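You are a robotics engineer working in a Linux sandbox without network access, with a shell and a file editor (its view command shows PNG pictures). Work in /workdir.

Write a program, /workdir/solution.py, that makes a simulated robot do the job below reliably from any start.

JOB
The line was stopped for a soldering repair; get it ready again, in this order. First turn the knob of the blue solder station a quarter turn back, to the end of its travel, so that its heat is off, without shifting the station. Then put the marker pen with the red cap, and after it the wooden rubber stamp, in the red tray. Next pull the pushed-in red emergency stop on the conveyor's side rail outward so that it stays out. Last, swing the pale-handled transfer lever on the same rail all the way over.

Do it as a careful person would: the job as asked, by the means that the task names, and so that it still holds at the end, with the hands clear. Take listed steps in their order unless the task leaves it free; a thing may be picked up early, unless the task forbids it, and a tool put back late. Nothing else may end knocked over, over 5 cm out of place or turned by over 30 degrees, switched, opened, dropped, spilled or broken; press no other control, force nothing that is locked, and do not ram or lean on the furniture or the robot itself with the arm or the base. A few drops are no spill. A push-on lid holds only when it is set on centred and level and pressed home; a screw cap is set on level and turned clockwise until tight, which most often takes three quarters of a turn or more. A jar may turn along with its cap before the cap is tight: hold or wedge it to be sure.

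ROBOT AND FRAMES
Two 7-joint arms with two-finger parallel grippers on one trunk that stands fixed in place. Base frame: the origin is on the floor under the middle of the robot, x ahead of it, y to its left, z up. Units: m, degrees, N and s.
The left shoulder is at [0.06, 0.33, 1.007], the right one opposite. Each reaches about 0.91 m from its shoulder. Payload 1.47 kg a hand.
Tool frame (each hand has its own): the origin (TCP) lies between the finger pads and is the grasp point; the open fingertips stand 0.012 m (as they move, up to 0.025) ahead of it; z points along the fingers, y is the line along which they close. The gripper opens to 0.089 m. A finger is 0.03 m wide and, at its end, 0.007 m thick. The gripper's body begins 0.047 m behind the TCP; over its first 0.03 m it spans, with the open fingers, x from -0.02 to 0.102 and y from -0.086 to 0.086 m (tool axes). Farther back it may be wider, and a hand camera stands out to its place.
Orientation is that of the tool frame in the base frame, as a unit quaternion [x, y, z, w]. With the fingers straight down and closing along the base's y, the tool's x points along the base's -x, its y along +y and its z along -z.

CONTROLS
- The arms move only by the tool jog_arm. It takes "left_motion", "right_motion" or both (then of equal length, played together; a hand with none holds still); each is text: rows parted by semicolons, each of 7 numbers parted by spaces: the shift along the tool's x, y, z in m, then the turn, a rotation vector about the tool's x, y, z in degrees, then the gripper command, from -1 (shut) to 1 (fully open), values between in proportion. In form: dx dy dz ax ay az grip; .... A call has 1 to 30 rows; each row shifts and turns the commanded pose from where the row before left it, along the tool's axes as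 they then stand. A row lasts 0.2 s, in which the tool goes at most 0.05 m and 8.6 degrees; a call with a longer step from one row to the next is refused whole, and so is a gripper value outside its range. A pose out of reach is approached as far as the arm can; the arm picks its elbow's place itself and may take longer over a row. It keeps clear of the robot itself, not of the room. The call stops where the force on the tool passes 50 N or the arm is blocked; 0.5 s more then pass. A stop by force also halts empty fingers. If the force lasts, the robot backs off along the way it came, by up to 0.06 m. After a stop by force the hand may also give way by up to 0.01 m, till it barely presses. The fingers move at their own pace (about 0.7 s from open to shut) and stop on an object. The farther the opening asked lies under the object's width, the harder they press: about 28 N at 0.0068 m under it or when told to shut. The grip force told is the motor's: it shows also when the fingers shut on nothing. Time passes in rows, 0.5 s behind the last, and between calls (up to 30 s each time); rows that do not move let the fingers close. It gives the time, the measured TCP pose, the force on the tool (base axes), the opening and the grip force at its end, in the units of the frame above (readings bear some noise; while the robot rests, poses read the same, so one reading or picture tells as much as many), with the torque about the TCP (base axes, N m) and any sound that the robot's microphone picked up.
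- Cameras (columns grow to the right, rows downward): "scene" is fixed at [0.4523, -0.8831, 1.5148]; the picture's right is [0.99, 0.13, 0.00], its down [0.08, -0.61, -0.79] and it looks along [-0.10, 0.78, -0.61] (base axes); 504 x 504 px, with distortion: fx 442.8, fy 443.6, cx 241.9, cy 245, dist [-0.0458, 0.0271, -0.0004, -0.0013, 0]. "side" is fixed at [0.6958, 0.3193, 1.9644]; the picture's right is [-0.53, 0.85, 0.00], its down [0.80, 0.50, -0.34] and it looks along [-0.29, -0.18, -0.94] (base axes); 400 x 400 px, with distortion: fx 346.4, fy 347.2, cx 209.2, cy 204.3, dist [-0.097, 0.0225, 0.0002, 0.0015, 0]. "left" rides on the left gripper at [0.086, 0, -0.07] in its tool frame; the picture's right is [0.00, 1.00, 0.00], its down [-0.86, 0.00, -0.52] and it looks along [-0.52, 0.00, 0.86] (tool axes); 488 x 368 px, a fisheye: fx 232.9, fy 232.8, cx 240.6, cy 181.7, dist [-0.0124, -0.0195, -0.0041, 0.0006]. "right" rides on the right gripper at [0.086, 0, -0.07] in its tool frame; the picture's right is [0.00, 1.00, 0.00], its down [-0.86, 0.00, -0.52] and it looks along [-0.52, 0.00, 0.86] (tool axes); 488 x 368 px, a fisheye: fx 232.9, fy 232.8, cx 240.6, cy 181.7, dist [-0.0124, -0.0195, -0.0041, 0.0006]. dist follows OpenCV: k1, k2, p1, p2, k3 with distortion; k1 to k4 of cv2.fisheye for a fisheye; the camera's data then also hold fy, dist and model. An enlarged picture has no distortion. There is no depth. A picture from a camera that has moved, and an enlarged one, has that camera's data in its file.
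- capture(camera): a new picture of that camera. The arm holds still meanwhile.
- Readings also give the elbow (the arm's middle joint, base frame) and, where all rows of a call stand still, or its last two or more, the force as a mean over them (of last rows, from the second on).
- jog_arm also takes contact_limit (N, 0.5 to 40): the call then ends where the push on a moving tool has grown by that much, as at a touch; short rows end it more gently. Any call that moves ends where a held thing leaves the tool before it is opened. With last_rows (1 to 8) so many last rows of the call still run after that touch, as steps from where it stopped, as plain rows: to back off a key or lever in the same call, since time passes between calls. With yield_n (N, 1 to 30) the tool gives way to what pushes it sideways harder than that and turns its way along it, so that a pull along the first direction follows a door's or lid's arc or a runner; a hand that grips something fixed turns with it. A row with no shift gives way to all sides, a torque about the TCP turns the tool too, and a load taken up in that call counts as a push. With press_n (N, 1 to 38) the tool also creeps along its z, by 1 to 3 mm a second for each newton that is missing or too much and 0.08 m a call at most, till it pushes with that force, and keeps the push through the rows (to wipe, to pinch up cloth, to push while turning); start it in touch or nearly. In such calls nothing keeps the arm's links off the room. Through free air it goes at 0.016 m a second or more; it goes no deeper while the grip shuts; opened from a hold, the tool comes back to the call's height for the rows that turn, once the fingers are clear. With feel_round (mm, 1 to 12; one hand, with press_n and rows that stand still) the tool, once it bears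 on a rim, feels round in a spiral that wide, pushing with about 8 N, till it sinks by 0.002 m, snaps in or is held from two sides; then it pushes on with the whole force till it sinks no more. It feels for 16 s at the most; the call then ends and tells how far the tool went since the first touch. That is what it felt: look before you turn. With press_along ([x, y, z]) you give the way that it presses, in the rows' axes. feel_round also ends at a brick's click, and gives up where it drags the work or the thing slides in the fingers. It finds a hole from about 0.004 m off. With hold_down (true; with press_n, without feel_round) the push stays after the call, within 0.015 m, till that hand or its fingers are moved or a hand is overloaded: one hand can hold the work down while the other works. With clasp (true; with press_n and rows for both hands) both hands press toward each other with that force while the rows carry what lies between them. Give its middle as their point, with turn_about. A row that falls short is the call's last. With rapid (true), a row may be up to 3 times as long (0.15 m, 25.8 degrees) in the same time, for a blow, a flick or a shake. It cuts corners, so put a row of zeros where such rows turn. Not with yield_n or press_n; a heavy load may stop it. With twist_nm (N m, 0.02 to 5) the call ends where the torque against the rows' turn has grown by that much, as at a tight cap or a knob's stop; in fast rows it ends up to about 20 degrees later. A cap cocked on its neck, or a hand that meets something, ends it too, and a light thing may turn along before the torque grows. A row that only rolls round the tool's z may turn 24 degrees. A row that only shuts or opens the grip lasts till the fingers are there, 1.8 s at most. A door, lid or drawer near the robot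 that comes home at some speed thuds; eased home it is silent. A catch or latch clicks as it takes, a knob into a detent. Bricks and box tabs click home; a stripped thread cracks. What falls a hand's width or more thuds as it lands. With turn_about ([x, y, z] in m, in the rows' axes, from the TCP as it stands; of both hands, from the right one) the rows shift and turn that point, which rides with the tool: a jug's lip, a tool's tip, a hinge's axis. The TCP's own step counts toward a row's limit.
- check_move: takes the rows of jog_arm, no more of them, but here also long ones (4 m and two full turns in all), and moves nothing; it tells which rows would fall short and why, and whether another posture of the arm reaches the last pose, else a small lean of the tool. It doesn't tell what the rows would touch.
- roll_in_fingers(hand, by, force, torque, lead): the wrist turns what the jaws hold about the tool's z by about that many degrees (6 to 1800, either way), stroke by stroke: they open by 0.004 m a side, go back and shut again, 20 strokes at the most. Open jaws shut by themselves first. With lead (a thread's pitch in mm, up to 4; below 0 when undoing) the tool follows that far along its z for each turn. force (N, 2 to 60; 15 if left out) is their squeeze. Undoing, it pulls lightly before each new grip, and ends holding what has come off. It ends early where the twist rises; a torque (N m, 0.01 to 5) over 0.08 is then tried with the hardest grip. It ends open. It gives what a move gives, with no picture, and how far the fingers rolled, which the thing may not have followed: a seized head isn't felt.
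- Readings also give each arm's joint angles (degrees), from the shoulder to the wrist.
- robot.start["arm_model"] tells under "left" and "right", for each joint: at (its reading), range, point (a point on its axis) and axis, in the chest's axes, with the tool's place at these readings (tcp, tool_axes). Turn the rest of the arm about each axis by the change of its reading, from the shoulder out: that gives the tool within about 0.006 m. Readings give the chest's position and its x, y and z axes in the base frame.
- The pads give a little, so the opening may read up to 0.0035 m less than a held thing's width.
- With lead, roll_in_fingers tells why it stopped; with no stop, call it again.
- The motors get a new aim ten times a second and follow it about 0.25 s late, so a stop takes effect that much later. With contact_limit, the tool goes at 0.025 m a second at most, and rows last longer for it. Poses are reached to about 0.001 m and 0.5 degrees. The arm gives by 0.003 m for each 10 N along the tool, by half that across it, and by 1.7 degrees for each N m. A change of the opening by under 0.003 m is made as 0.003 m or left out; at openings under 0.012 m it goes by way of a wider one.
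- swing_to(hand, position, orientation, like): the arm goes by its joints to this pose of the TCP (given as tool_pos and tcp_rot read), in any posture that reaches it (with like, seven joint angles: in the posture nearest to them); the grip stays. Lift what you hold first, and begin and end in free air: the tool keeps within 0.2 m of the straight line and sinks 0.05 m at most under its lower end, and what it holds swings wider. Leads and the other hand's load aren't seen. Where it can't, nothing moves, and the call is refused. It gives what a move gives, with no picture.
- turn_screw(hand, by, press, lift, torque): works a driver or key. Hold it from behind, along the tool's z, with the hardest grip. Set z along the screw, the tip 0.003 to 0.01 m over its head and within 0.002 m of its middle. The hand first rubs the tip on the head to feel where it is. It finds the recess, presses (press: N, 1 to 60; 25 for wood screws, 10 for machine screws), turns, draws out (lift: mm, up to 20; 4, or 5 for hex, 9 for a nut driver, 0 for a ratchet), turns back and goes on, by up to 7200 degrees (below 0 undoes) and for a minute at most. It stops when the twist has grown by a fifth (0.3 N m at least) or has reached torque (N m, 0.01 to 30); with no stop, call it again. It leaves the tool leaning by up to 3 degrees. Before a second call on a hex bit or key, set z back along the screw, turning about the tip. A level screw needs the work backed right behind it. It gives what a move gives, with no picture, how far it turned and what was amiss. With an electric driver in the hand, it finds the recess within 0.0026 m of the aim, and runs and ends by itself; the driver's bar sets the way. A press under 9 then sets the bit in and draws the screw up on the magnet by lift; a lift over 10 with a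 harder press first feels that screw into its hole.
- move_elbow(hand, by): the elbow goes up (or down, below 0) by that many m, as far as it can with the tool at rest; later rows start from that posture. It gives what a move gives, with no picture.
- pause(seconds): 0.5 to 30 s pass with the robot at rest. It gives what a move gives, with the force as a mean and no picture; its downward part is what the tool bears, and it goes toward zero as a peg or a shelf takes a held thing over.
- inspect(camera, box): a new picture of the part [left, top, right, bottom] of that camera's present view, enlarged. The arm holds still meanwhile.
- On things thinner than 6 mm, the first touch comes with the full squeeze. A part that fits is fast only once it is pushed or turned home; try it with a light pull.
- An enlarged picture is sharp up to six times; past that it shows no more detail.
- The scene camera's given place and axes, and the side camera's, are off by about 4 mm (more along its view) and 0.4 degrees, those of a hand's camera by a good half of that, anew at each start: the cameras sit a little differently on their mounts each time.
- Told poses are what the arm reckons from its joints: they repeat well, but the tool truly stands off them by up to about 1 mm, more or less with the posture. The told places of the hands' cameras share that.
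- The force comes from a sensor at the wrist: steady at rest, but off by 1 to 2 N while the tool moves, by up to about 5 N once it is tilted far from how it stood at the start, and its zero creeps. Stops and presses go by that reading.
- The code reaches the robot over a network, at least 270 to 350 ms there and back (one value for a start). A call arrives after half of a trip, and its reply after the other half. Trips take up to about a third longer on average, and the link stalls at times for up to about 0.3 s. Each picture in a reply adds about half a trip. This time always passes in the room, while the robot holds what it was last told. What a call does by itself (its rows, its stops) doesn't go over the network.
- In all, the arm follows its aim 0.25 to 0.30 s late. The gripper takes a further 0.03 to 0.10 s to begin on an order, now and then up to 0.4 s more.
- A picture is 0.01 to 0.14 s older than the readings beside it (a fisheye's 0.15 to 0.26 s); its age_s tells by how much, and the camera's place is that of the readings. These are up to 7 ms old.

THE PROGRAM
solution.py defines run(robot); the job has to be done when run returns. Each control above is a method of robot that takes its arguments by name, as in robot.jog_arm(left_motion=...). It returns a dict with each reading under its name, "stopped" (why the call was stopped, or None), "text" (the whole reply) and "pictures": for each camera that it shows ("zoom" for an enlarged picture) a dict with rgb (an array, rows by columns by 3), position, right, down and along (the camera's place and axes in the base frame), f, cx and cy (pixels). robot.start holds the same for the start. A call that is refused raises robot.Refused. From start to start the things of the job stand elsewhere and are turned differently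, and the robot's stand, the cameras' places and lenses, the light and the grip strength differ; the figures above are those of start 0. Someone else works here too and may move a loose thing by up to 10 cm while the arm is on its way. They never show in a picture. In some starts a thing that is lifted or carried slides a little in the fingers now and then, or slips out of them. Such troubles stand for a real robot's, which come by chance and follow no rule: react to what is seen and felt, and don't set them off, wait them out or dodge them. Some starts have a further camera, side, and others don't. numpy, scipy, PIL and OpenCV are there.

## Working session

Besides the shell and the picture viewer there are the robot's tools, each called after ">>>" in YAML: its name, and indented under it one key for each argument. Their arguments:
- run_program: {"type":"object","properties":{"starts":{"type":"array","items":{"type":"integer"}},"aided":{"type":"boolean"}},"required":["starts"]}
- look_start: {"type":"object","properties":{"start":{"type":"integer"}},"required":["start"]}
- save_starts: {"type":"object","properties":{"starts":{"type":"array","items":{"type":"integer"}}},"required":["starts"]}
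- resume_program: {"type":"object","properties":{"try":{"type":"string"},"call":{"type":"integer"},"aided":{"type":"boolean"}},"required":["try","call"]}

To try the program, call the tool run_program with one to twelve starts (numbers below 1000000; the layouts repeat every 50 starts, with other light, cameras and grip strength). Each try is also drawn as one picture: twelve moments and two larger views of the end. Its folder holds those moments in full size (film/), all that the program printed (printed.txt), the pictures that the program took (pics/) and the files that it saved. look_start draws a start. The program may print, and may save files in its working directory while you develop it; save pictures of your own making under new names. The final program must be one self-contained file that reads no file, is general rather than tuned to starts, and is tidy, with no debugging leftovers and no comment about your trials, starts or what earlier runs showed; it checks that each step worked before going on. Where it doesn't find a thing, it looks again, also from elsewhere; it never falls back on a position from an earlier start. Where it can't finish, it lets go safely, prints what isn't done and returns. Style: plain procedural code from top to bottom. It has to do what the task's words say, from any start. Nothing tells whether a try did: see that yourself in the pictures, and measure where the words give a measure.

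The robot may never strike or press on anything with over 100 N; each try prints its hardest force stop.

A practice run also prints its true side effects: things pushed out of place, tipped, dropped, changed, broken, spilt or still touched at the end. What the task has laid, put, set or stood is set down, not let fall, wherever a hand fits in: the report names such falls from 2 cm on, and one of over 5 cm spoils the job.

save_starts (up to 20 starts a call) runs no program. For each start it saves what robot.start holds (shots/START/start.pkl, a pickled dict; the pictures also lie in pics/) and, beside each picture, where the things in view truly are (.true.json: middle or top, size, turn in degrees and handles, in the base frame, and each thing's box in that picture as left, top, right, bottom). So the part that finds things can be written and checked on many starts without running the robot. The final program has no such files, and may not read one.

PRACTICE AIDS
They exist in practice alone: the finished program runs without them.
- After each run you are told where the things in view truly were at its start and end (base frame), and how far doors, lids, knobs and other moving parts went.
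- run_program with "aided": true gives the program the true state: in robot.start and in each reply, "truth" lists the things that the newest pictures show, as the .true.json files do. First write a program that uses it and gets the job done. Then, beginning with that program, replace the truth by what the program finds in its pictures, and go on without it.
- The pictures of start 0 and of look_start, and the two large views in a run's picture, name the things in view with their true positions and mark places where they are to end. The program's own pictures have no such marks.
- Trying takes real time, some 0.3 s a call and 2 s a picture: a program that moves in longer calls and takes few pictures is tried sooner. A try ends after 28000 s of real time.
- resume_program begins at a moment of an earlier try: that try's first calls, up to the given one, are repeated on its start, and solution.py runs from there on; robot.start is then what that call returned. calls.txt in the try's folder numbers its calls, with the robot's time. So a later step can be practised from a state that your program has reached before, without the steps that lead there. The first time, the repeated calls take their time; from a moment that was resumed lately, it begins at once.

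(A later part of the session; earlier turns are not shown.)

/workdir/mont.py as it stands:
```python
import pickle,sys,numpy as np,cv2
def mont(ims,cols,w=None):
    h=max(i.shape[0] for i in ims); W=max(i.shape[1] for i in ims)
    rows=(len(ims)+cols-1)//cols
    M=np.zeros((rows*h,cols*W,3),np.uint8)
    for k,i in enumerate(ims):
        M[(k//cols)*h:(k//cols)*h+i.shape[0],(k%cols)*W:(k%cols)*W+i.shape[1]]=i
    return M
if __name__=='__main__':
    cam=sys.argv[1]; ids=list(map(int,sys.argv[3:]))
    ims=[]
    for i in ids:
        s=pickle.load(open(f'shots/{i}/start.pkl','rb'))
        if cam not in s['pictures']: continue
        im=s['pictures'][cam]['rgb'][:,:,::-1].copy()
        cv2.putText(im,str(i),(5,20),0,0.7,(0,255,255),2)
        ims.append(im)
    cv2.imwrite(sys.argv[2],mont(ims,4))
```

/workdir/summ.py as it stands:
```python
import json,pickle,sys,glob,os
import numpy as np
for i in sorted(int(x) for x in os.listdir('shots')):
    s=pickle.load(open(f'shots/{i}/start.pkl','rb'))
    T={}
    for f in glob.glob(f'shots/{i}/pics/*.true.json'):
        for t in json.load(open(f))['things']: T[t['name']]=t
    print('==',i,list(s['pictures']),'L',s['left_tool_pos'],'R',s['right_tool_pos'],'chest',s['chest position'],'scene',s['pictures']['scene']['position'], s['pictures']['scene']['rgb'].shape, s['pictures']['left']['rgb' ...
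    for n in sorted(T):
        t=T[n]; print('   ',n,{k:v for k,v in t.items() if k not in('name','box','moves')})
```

View /workdir/v/scene.png

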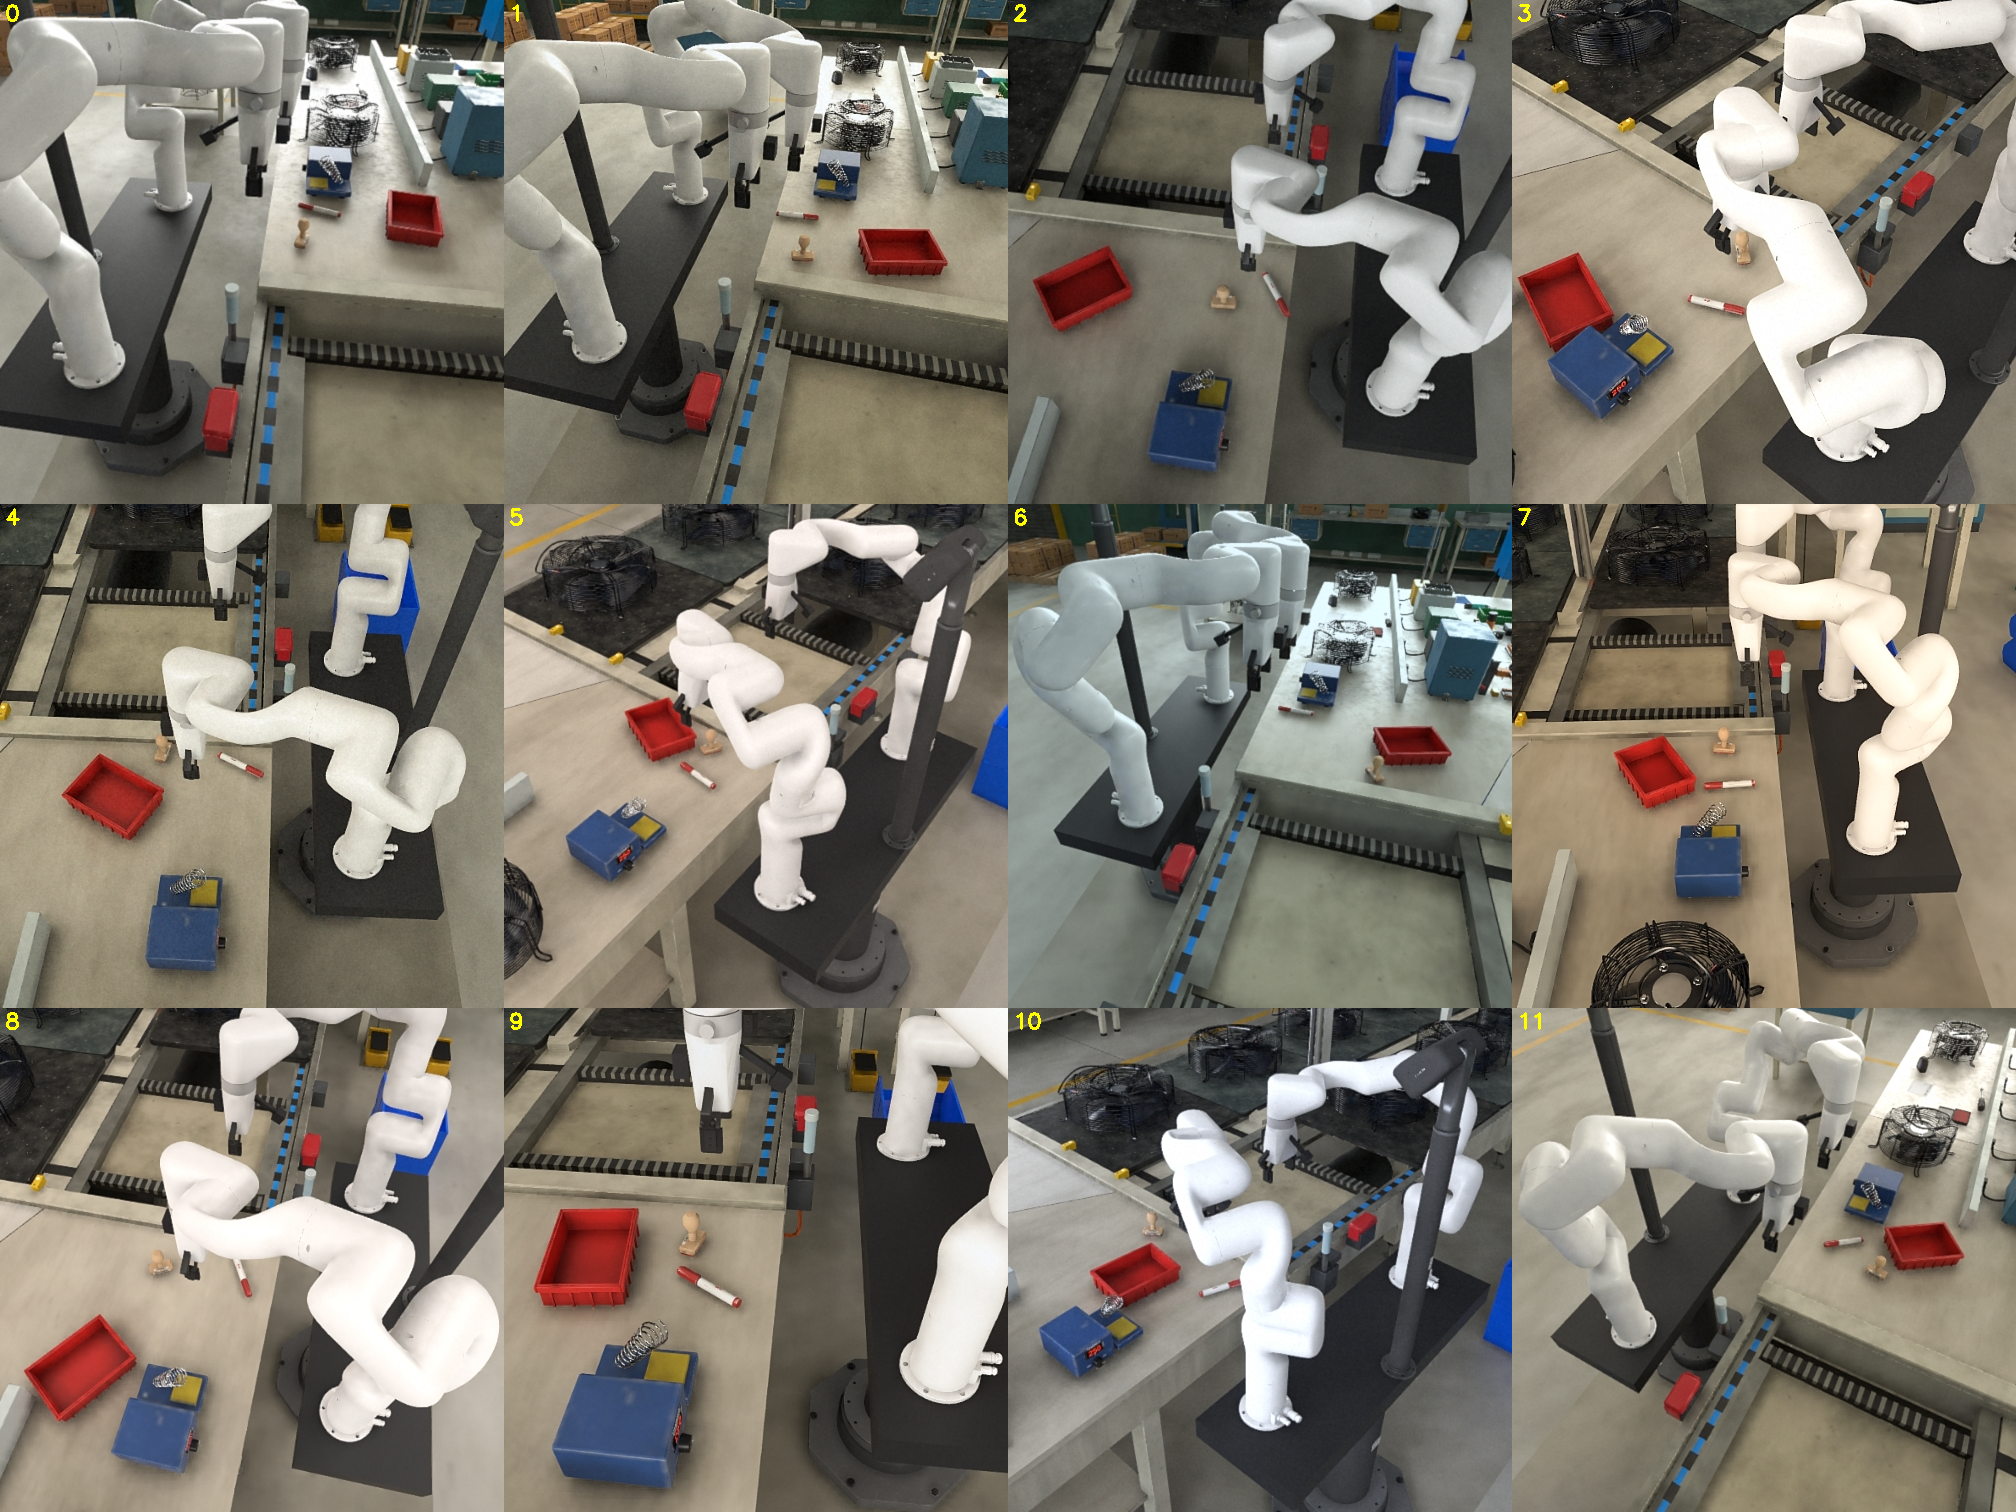

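View /workdir/v/left.png

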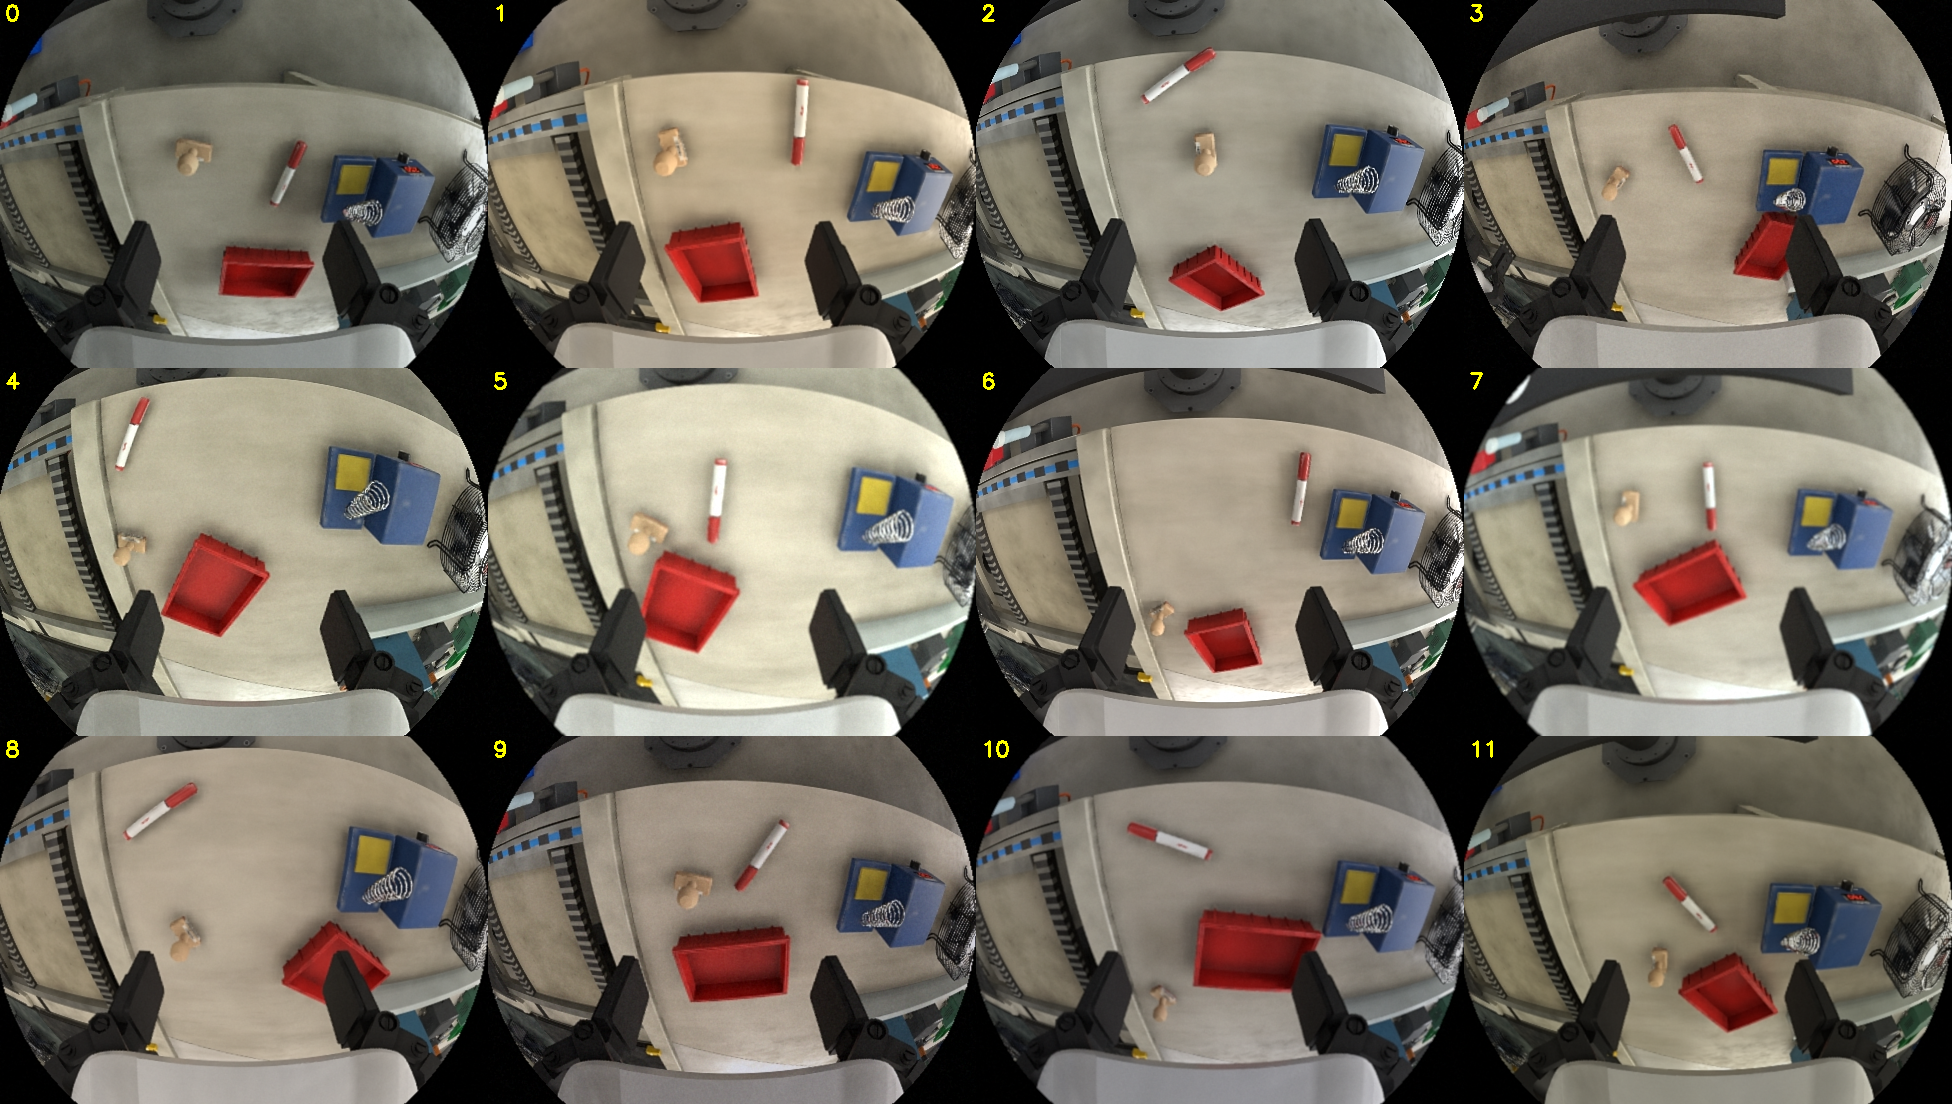

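View /workdir/v/right.png

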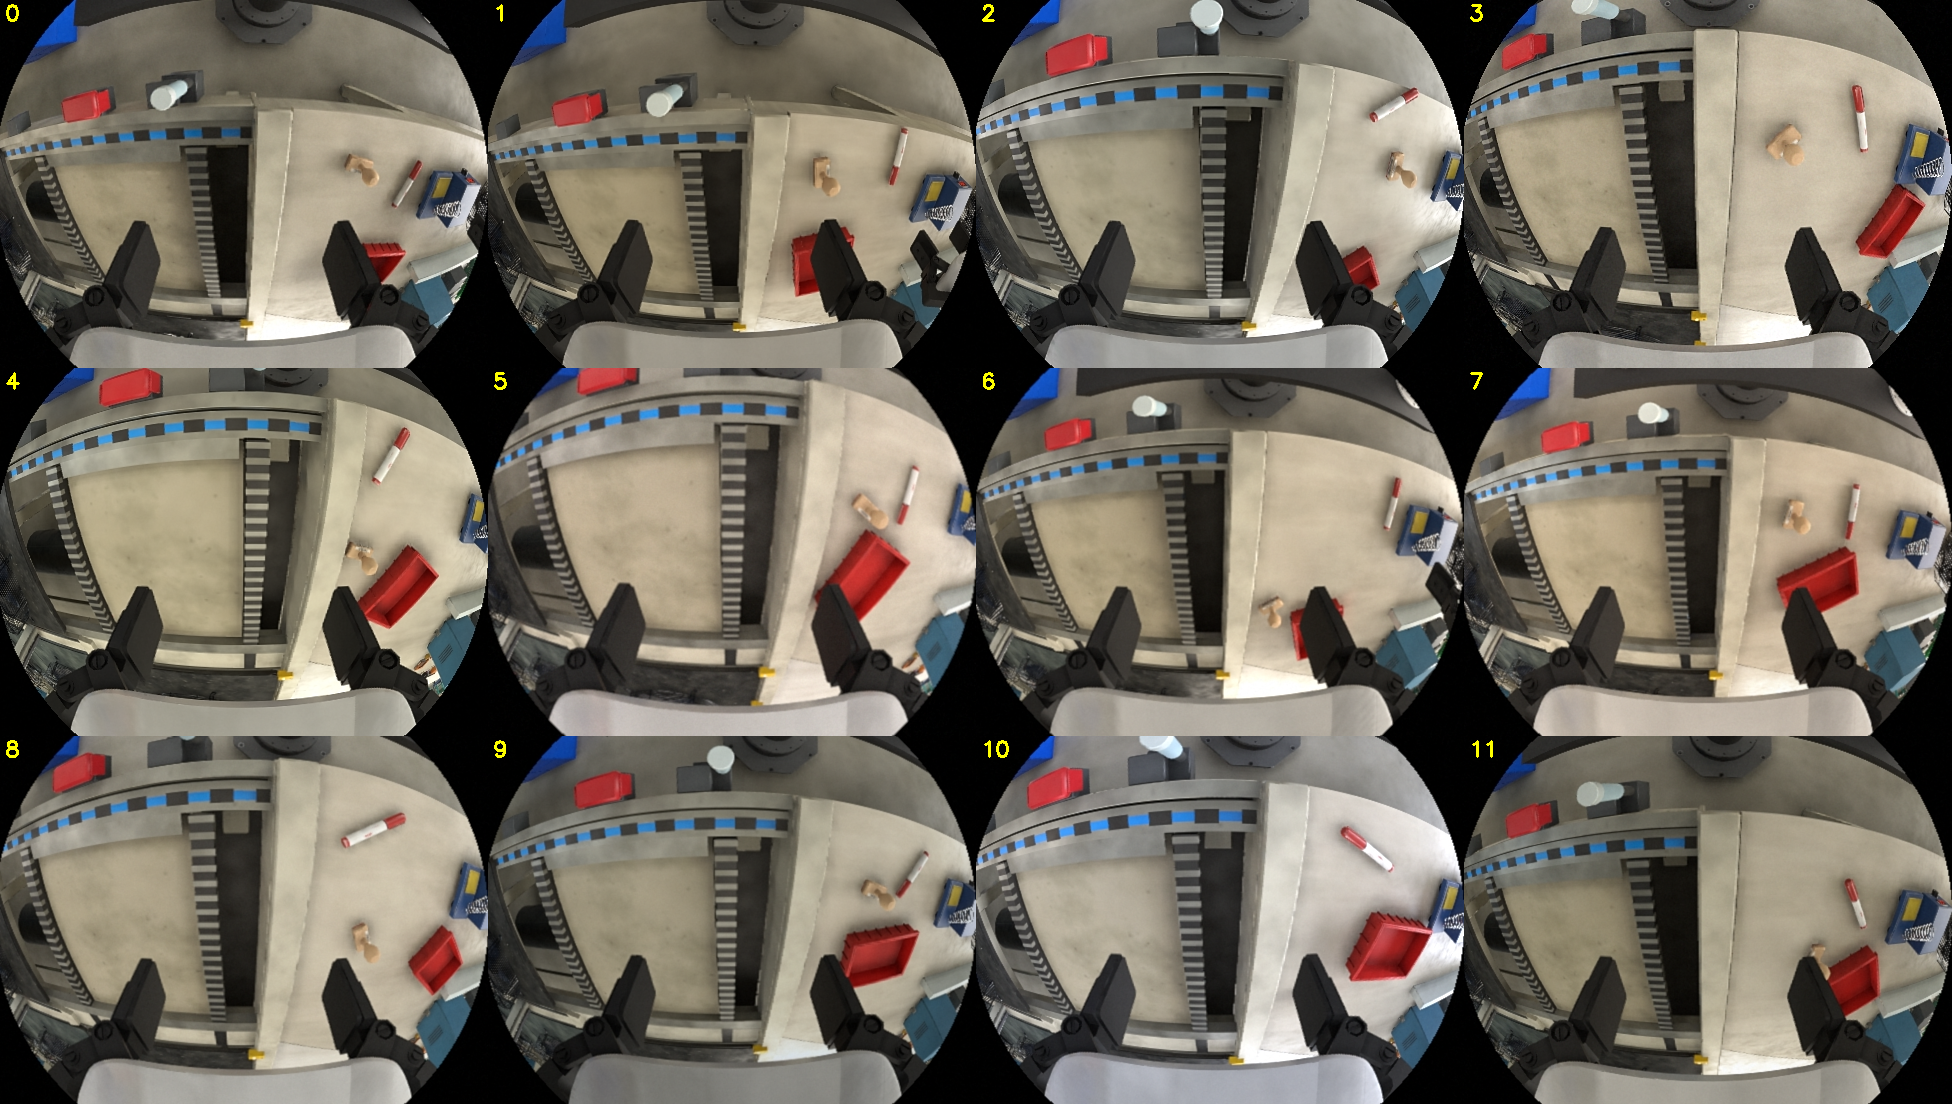

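```bash
cd /workdir && cat > solution.py <<'E'
import numpy as np
from scipy.spatial.transform import Rotation as Rot
def pose(r,h): return np.array(r[h+'_tool_pos']), Rot.from_quat(r[h+'_tcp_rot'])
DOWN=Rot.from_matrix(np.diag([-1.,1,-1]))
def rows(p0,R0,p1,R1,g,step=0.04,ang=8):
    n=int(max(1,np.ceil(np.linalg.norm(p1-p0)/step),np.ceil(np.degrees((R0.inv()*R1).magnitude())/ang)))
    rv=(R0.inv()*R1).as_rotvec()/n; out=[]; R=R0
    for i in range(n):
        d=R.inv().apply((p1-p0)/n); out.append(' '.join('%.5f'%v for v in [*d,*np.degrees(rv),g])); R=R*Rot.from_rotvec(rv)
    return out
def run(robot):
    S={'r':robot.start}
    T={t['name']:t for t in robot.start['truth']} if isinstance(robot.start['truth'],list) else robot.start['truth']
    print(T.keys())
    def go(h,p,R,g=1):
        p0,R0=pose(S['r'],h)
        r=robot.jog_arm(**{h+'_motion':';'.join(rows(p0,R0,np.array(p),R,g))})
        S['r']=r
        p1,R1=pose(r,h)
        print(h,'err',np.round(p1-p,4),np.degrees((R1.inv()*R).magnitude()).round(2),r['stopped'],list(r['pictures']),r['time_s'],r[h+'_joint angles'])
        return r
    k=np.array(T['solder station heat knob']['centre'])
    R=Rot.from_euler('y',-25,degrees=True)*DOWN
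    r=go('left',k-R.apply([0,0,0.12]),R)
    print(r['text']); print(list(r))
    r=go('left',k-R.apply([0,0,0.05]),R)
    c=robot.capture(camera='left'); print(c['text']); print(list(c))
    c=robot.inspect(camera='left',box=[140,60,340,260]); print(c['text']); print({a:b for a,b in c['pictures']['zoom'].items() if a!='rgb'},c['pictures']['zoom']['rgb'].shape)
    e=np.array(T['emergency stop']['centre'])
    l=np.array(T['transfer lever']['centre'])
    go('right',l+[0.05,0,0.15],DOWN)
    robot.capture(camera='right')
    go('right',l+[0.05,-0.1,0.15],DOWN)
    robot.capture(camera='right')
    go('right',e+[0.0,0,0.12],DOWN)
    robot.capture(camera='right')
    R=Rot.from_euler('z',90,degrees=True)*DOWN
    print(robot.check_move(right_motion='0 0 0 0 0 90 1')['text'])
    print(robot.check_move(right_motion='0 0 0 0 0 -90 1')['text'])
    print(robot.check_move(right_motion='0.0 0 0 0 0 0 1;-0.6 0 0 0 0 0 1'))
    R=Rot.from_euler('y',-25,degrees=True)*DOWN
    go('right',e+[-0.05,0.08,0.06],R)
    robot.capture(camera='right')
E
```

```text
(no output)
```

>>> run_program:
  starts: [0]
  aided: true

```text
start 0: the program ran to its end; ended at 16 s after 15 calls; force stops 0; side effects: transfer valve lever was not taken as far as it goes; picture: runs/002_start0/film.png
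truly, at the start (base frame, m): solder station heat knob middle [0.48, 0.528, 0.793], turned to 90.0 degrees (shut 0.0, open 270.0); marker pen middle [0.534, 0.295, 0.774], turned 163.0 degrees; red reject tray top [0.807, 0.266, 0.769], turned 82.0 degrees; rubber stamp middle [0.484, 0.13, 0.803], turned 78.0 degrees; emergency stop middle [0.35, -0.43, 0.774], slid to 0.012 (shut 0.0, open 0.012); transfer lever middle [0.338, -0.21, 0.822], turned to 0.0 degrees (shut 0.0, open 50.0); solder station middle [0.562, 0.48, 0.833], turned -90.0 degrees
truly, at the end (base frame, m): solder station heat knob middle [0.48, 0.528, 0.793], turned to 90.0 degrees (shut 0.0, open 270.0); marker pen middle [0.534, 0.295, 0.774], turned 163.0 degrees; red reject tray top [0.807, 0.266, 0.769], turned 82.0 degrees; rubber stamp middle [0.484, 0.13, 0.803], turned 78.0 degrees; emergency stop middle [0.35, -0.43, 0.774], slid to 0.012 (shut 0.0, open 0.012); transfer lever middle [0.338, -0.21, 0.822], turned to 0.0 degrees (shut 0.0, open 50.0); solder station middle [0.562, 0.48, 0.833], turned -90.0 degrees; fan impeller middle [0.62, 0.87, 0.811], turned to -0.0 degrees (shut 0.0, open 360.0); small axial fan middle [0.62, 0.87, 0.843], turned 110.0 degrees; red reject tray middle [0.807, 0.266, 0.79], turned 82.0 degrees
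truly, parts that move: solder station heat knob turns from 0 (shut) to 270 (open) degrees: 90 at the start, 90 to 90 on the way, 90 at the end; emergency stop slides from 0 (shut) to 12 (open) mm: 12 at the start, 12 to 12 on the way, 12 at the end; transfer lever turns from 0 (shut) to 50 (open) degrees: 0 at the start, 0 to 0 on the way, 0 at the end; fan impeller turns from 0 (shut) to 360 (open) degrees: -0 at the start, -0 to -0 on the way, -0 at the end
04] 0.16 None [] 8.8 [41.3, -33.8, -32.4, 141.9, -18.6, 68.6, -159.6]
right err [-0.0006  0.0004  0.0002] 0.36 None [] 11.2 [32.8, -41.4, -49.8, 153.3, -35.2, 61.3, -169.8]
every row is in reach
right hand would fall short: row 1 (row 1: joint 2, 7 at its end (1 is at the shoulder); short by 0.001 m and 48.0 degrees; another posture of the arm reaches the last pose)
{'stopped': None, 'text': 'right hand would fall short: row 2 (row 2: joint 7 at its end (1 is at the shoulder); short by 0.189 m and 0.0 degrees; no clear posture reaches the last pose from here)', 'right hand would fall short': 'row 2 (row 2: joint 7 at its end (1 is at the shoulder); short by 0.189 m and 0.0 degrees; no clear posture reaches the last pose from here)', 'truth': [{'name': 'solder station heat knob', 'centre': [0.48, 0.528, 0.793], 'handles': [[0.479, 0.528, 0.793]], 'moves': 'turns', 'axis': [1.0, 0.0, 0.0], 'pivot': [0.489, 0.528, 0.793], 'now': 90.0, 'shut_open': [0.0, 270.0]}, {'name': 'marker pen', 'centre': [0.534, 0.295, 0.774], 'size': [0.135, 0.02, 0.018], 'yaw': 163.0, 'tilt': 0, 'foot_top_z': [0.765, 0.783]}, {'name': 'red reject tray', 'top': [0.807, 0.266, 0.769], 'size': [0.184, 0.09], 'yaw': 82.0}, {'name': 'rubber stamp', 'centre': [0.484, 0.13, 0.803], 'size': [0.062, 0.032, 0.077], 'yaw': 78.0, 'tilt': 0, 'foot_top_z':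 [0.765, 0.842], 'handles': [[0.484, 0.13, 0.826]]}, {'name': 'emergency stop', 'centre': [0.35, -0.43, 0.774], 'handles': [[0.35, -0.43, 0.778]], 'moves': 'slides', 'axis': [0.0, 0.0, -1.0], 'now': 0.012, 'shut_open': [0.0, 0.012]}, {'name': 'transfer lever', 'centre': [0.338, -0.21, 0.822], 'handles': [[0.338, -0.21, 0.835]], 'moves': 'turns', 'axis': [-1.0, 0.0, 0.0], 'pivot': [0.338, -0.21, 0.7], 'now': 0.0, 'shut_open': [0.0, 50.0]}, {'name': 'solder station', 'centre': [0.562, 0.48, 0.833], 'size': [0.21, 0.146, 0.135], 'yaw': -90.0, 'tilt': 0, 'foot_top_z': [0.765, 0.9]}, {'name': 'fan impeller', 'centre': [0.62, 0.87, 0.811], 'moves': 'turns', 'axis': [0.0, 0.0, 1.0], 'pivot': [0.62, 0.87, 0.765], 'now': -0.0, 'shut_open': [0.0, 360.0]}, {'name': 'small axial fan', 'centre': [0.62, 0.87, 0.843], 'size': [0.364, 0.364, 0.155], 'yaw': 110.0, 'tilt': 0, 'foot_top_z': [0.765, 0.92]}, {'name': 'red reject tray', 'centre': [0.807, 0.266, 0.79], 'size': [0.2, 0.14, 0.05], 'yaw': 82.0, 'tilt': 0, 'foot_top_z': [0.765, 0.815]}], 'pictures': {}}
right err [ 0.0083 -0.0122  0.0096] 4.03 None [] 14.9 [33.8, -102.0, -73.7, 181.2, -85.5, 84.4, -145.6]
```

```bash
cd /workdir && ls runs/* runs/002_start0/pics && cut -c1-400 runs/002_start0/printed.txt | head -70; cat runs/002_start0/calls.txt | cut -c1-200; python3 summ.py | grep -E "tray|stamp|marker" | cut -c1-120 | tail -15
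```

```text
runs/002_start0:
calls.txt
film
film.png
pics
printed.txt
solution.py

runs/002_start0/pics:
000_left.json
000_left.png
000_right.json
000_right.png
000_scene.json
000_scene.png
000_side.json
000_side.png
003_left.json
003_left.png
004_zoom.json
004_zoom.png
007_right.json
007_right.png
009_right.json
009_right.png
011_right.json
011_right.png
017_right.json
017_right.png
dict_keys(['solder station heat knob', 'marker pen', 'red reject tray', 'rubber stamp', 'emergency stop', 'transfer lever', 'solder station'])
left err [ 0.0004 -0.0003 -0.0001] 0.17 None [] 2.6 [47.0, -72.7, -75.5, 146.7, -75.7, 59.1, -163.3]
time_s: 2.6
left_tool_pos: [0.4297, 0.5277, 0.9017]
left_tcp_rot: [0.001, 0.976, 0.001, 0.216]
left_ft_force: [-0.4, 0.6, -0.2]
left_moment: [-0.07, -0.06, -0.05]
left_gripper_width: 0.0888
left_finger_force: 0.0
left_joint angles: [47.0, -72.7, -75.5, 146.7, -75.7, 59.1, -163.3]
left_elbow: [-0.091, 0.566, 1.107]
right_tool_pos: [0.3753, -0.1136, 1.0936]
right_tcp_rot: [-0.001, 1.0, 0.0, 0.001]
right_ft_force: [-0.2, 0.0, -0.1]
right_moment: [0.01, -0.03, 0.0]
right_gripper_width: 0.0888
right_finger_force: 0.0
right_joint angles: [55.3, -19.4, -17.0, 114.8, -5.6, 83.8, -140.2]
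right_elbow: [0.044, -0.3801, 1.2999]
left joints allow a turn about the tool's z of: [10.0, -360.0]
chest position: [0.0001, -0.0001, 1.0072]
chest axes: [[1.0, 0.0001, 0.0], [-0.0001, 1.0, 0.0], [0.0, 0.0, 1.0]]
['stopped', 'text', 'time_s', 'left_tool_pos', 'left_tcp_rot', 'left_ft_force', 'left_moment', 'left_gripper_width', 'left_finger_force', 'left_joint angles', 'left_elbow', 'right_tool_pos', 'right_tcp_rot', 'right_ft_force', 'right_moment', 'right_gripper_width', 'right_finger_force', 'right_joint angles', 'right_elbow', "left joints allow a turn about the tool's z of", 'chest position', 'chest a
left err [ 0.0003 -0.0003 -0.0009] 0.35 None [] 4.0 [56.0, -71.8, -89.2, 143.4, -87.4, 52.2, -157.9]
taken
['stopped', 'text', 'taken', 'truth', 'pictures']
2.03 times; it has an f, cx and cy of its own
{'position': array([0.3517, 0.5284, 0.8651]), 'right': array([ 0.0014,  1.    , -0.0054]), 'down': array([0.5562, 0.0037, 0.8311]), 'along': array([ 0.8311, -0.0042, -0.5562]), 'f': 472.0, 'cx': 245.6, 'cy': 303.6, 'age_s': 0.178} (488, 488, 3)
right err [-0.0007 -0.0003 -0.0005] 0.16 None [] 6.7 [48.7, -26.4, -25.3, 139.0, -12.0, 65.6, -149.4]
right err [-0.0002  0.0001  0.0004] 0.16 None [] 8.8 [41.3, -33.8, -32.4, 141.9, -18.6, 68.6, -159.6]
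right err [-0.0006  0.0004  0.0002] 0.36 None [] 11.2 [32.8, -41.4, -49.8, 153.3, -35.2, 61.3, -169.8]
every row is in reach
right hand would fall short: row 1 (row 1: joint 2, 7 at its end (1 is at the shoulder); short by 0.001 m and 48.0 degrees; another posture of the arm reaches the last pose)
{'stopped': None, 'text': 'right hand would fall short: row 2 (row 2: joint 7 at its end (1 is at the shoulder); short by 0.189 m and 0.0 degrees; no clear posture reaches the last pose from here)', 'right hand would fall short': 'row 2 (row 2: joint 7 at its end (1 is at the shoulder); short by 0.189 m and 0.0 degrees; no clear posture reaches the last pose from here)', 'truth': [{'name': 'solder
right err [ 0.0083 -0.0122  0.0096] 4.03 None [] 14.9 [33.8, -102.0, -73.7, 181.2, -85.5, 84.4, -145.6]
1 2.6 s jog_arm
2 4.0 s jog_arm
3 4.3 s capture
4 4.8 s inspect
5 6.7 s jog_arm
6 7.0 s capture
7 8.8 s jog_arm
8 9.2 s capture
9 11.2 s jog_arm
10 11.5 s capture
11 12.0 s check_move
12 12.4 s check_move
13 12.7 s check_move
14 14.9 s jog_arm
15 15.2 s capture
    marker pen {'centre': [0.368, 0.179, 0.774], 'size': [0.135, 0.02, 0.018], 'yaw': -84.0, 'tilt': 0, 'foot_top_z': [0
    red reject tray {'top': [0.723, 0.149, 0.769], 'size': [0.184, 0.09], 'yaw': 113.0}
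    rubber stamp {'centre': [0.422, 0.037, 0.803], 'size': [0.062, 0.032, 0.077], 'yaw': -69.0, 'tilt': 0, 'foot_top_z':
    marker pen {'centre': [0.39, 0.304, 0.774], 'size': [0.135, 0.02, 0.018], 'yaw': 91.0, 'tilt': 0, 'foot_top_z': [0.7
    red reject tray {'top': [0.829, 0.207, 0.769], 'size': [0.184, 0.09], 'yaw': 169.0}
    rubber stamp {'centre': [0.677, 0.039, 0.803], 'size': [0.062, 0.032, 0.077], 'yaw': 157.0, 'tilt': 0, 'foot_top_z':
    marker pen {'centre': [0.56, 0.138, 0.774], 'size': [0.135, 0.02, 0.018], 'yaw': -67.0, 'tilt': 0, 'foot_top_z': [0.
    red reject tray {'centre': [0.824, 0.249, 0.79], 'size': [0.2, 0.14, 0.05], 'yaw': 77.0, 'tilt': 0, 'foot_top_z': [0
    rubber stamp {'centre': [0.433, 0.169, 0.803], 'size': [0.062, 0.032, 0.077], 'yaw': 104.0, 'tilt': 0, 'foot_top_z':
    marker pen {'centre': [0.356, 0.315, 0.774], 'size': [0.135, 0.02, 0.018], 'yaw': 106.0, 'tilt': 0, 'foot_top_z': [0
    red reject tray {'top': [0.735, 0.34, 0.769], 'size': [0.184, 0.09], 'yaw': 96.0}
    rubber stamp {'centre': [0.466, 0.238, 0.803], 'size': [0.062, 0.032, 0.077], 'yaw': 134.0, 'tilt': 0, 'foot_top_z':
    marker pen {'centre': [0.528, 0.125, 0.774], 'size': [0.135, 0.02, 0.018], 'yaw': 124.0, 'tilt': 0, 'foot_top_z': [0
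    red reject tray {'top': [0.795, 0.211, 0.769], 'size': [0.184, 0.09], 'yaw': 31.0}
    rubber stamp {'centre': [0.465, -0.006, 0.803], 'size': [0.062, 0.032, 0.077], 'yaw': 146.0, 'tilt': 0, 'foot_top_z'
```

View /workdir/runs/002_start0/film.png

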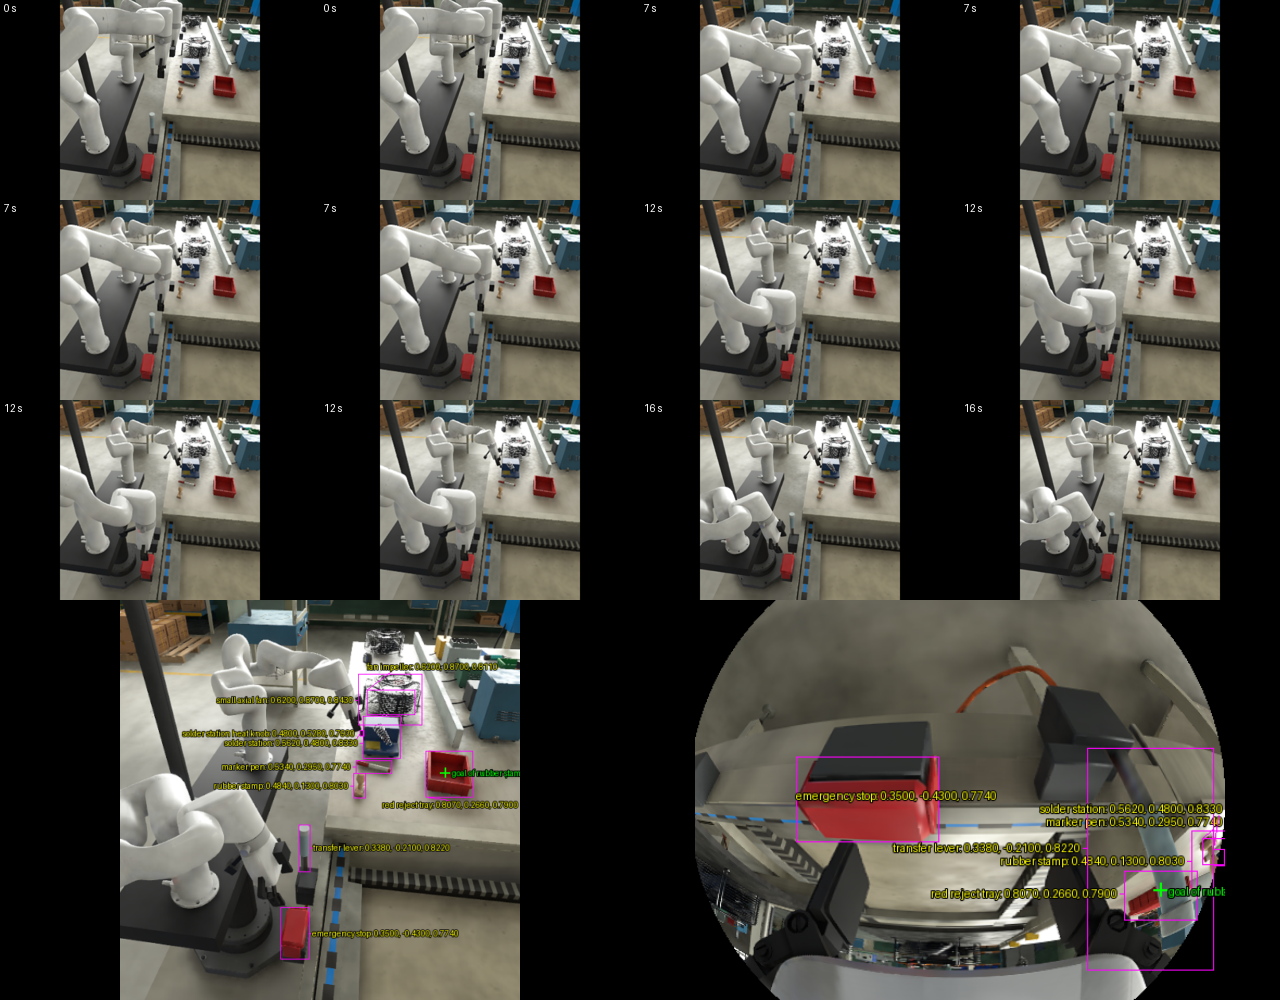

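```bash
cd /workdir && cat > mf.py <<'E'
import sys,cv2
from mont import mont
out=sys.argv[1]; cols=int(sys.argv[2]); sc=float(sys.argv[3])
ims=[]
for f in sys.argv[4:]:
    im=cv2.resize(cv2.imread(f),None,fx=sc,fy=sc,interpolation=cv2.INTER_CUBIC if sc>1 else cv2.INTER_AREA)
    cv2.putText(im,f.split('/')[1][-9:]+' '+f.split('/')[-1][:-4],(4,14),0,0.45,(0,255,255),1)
    ims.append(im)
cv2.imwrite(out,mont(ims,cols))
E
P=runs/002_start0/pics; python3 mf.py v/a.png 3 1.2 $P/003_left.png $P/004_zoom.png $P/007_right.png $P/009_right.png $P/011_right.png $P/017_right.png
```

```text
(no output)
```

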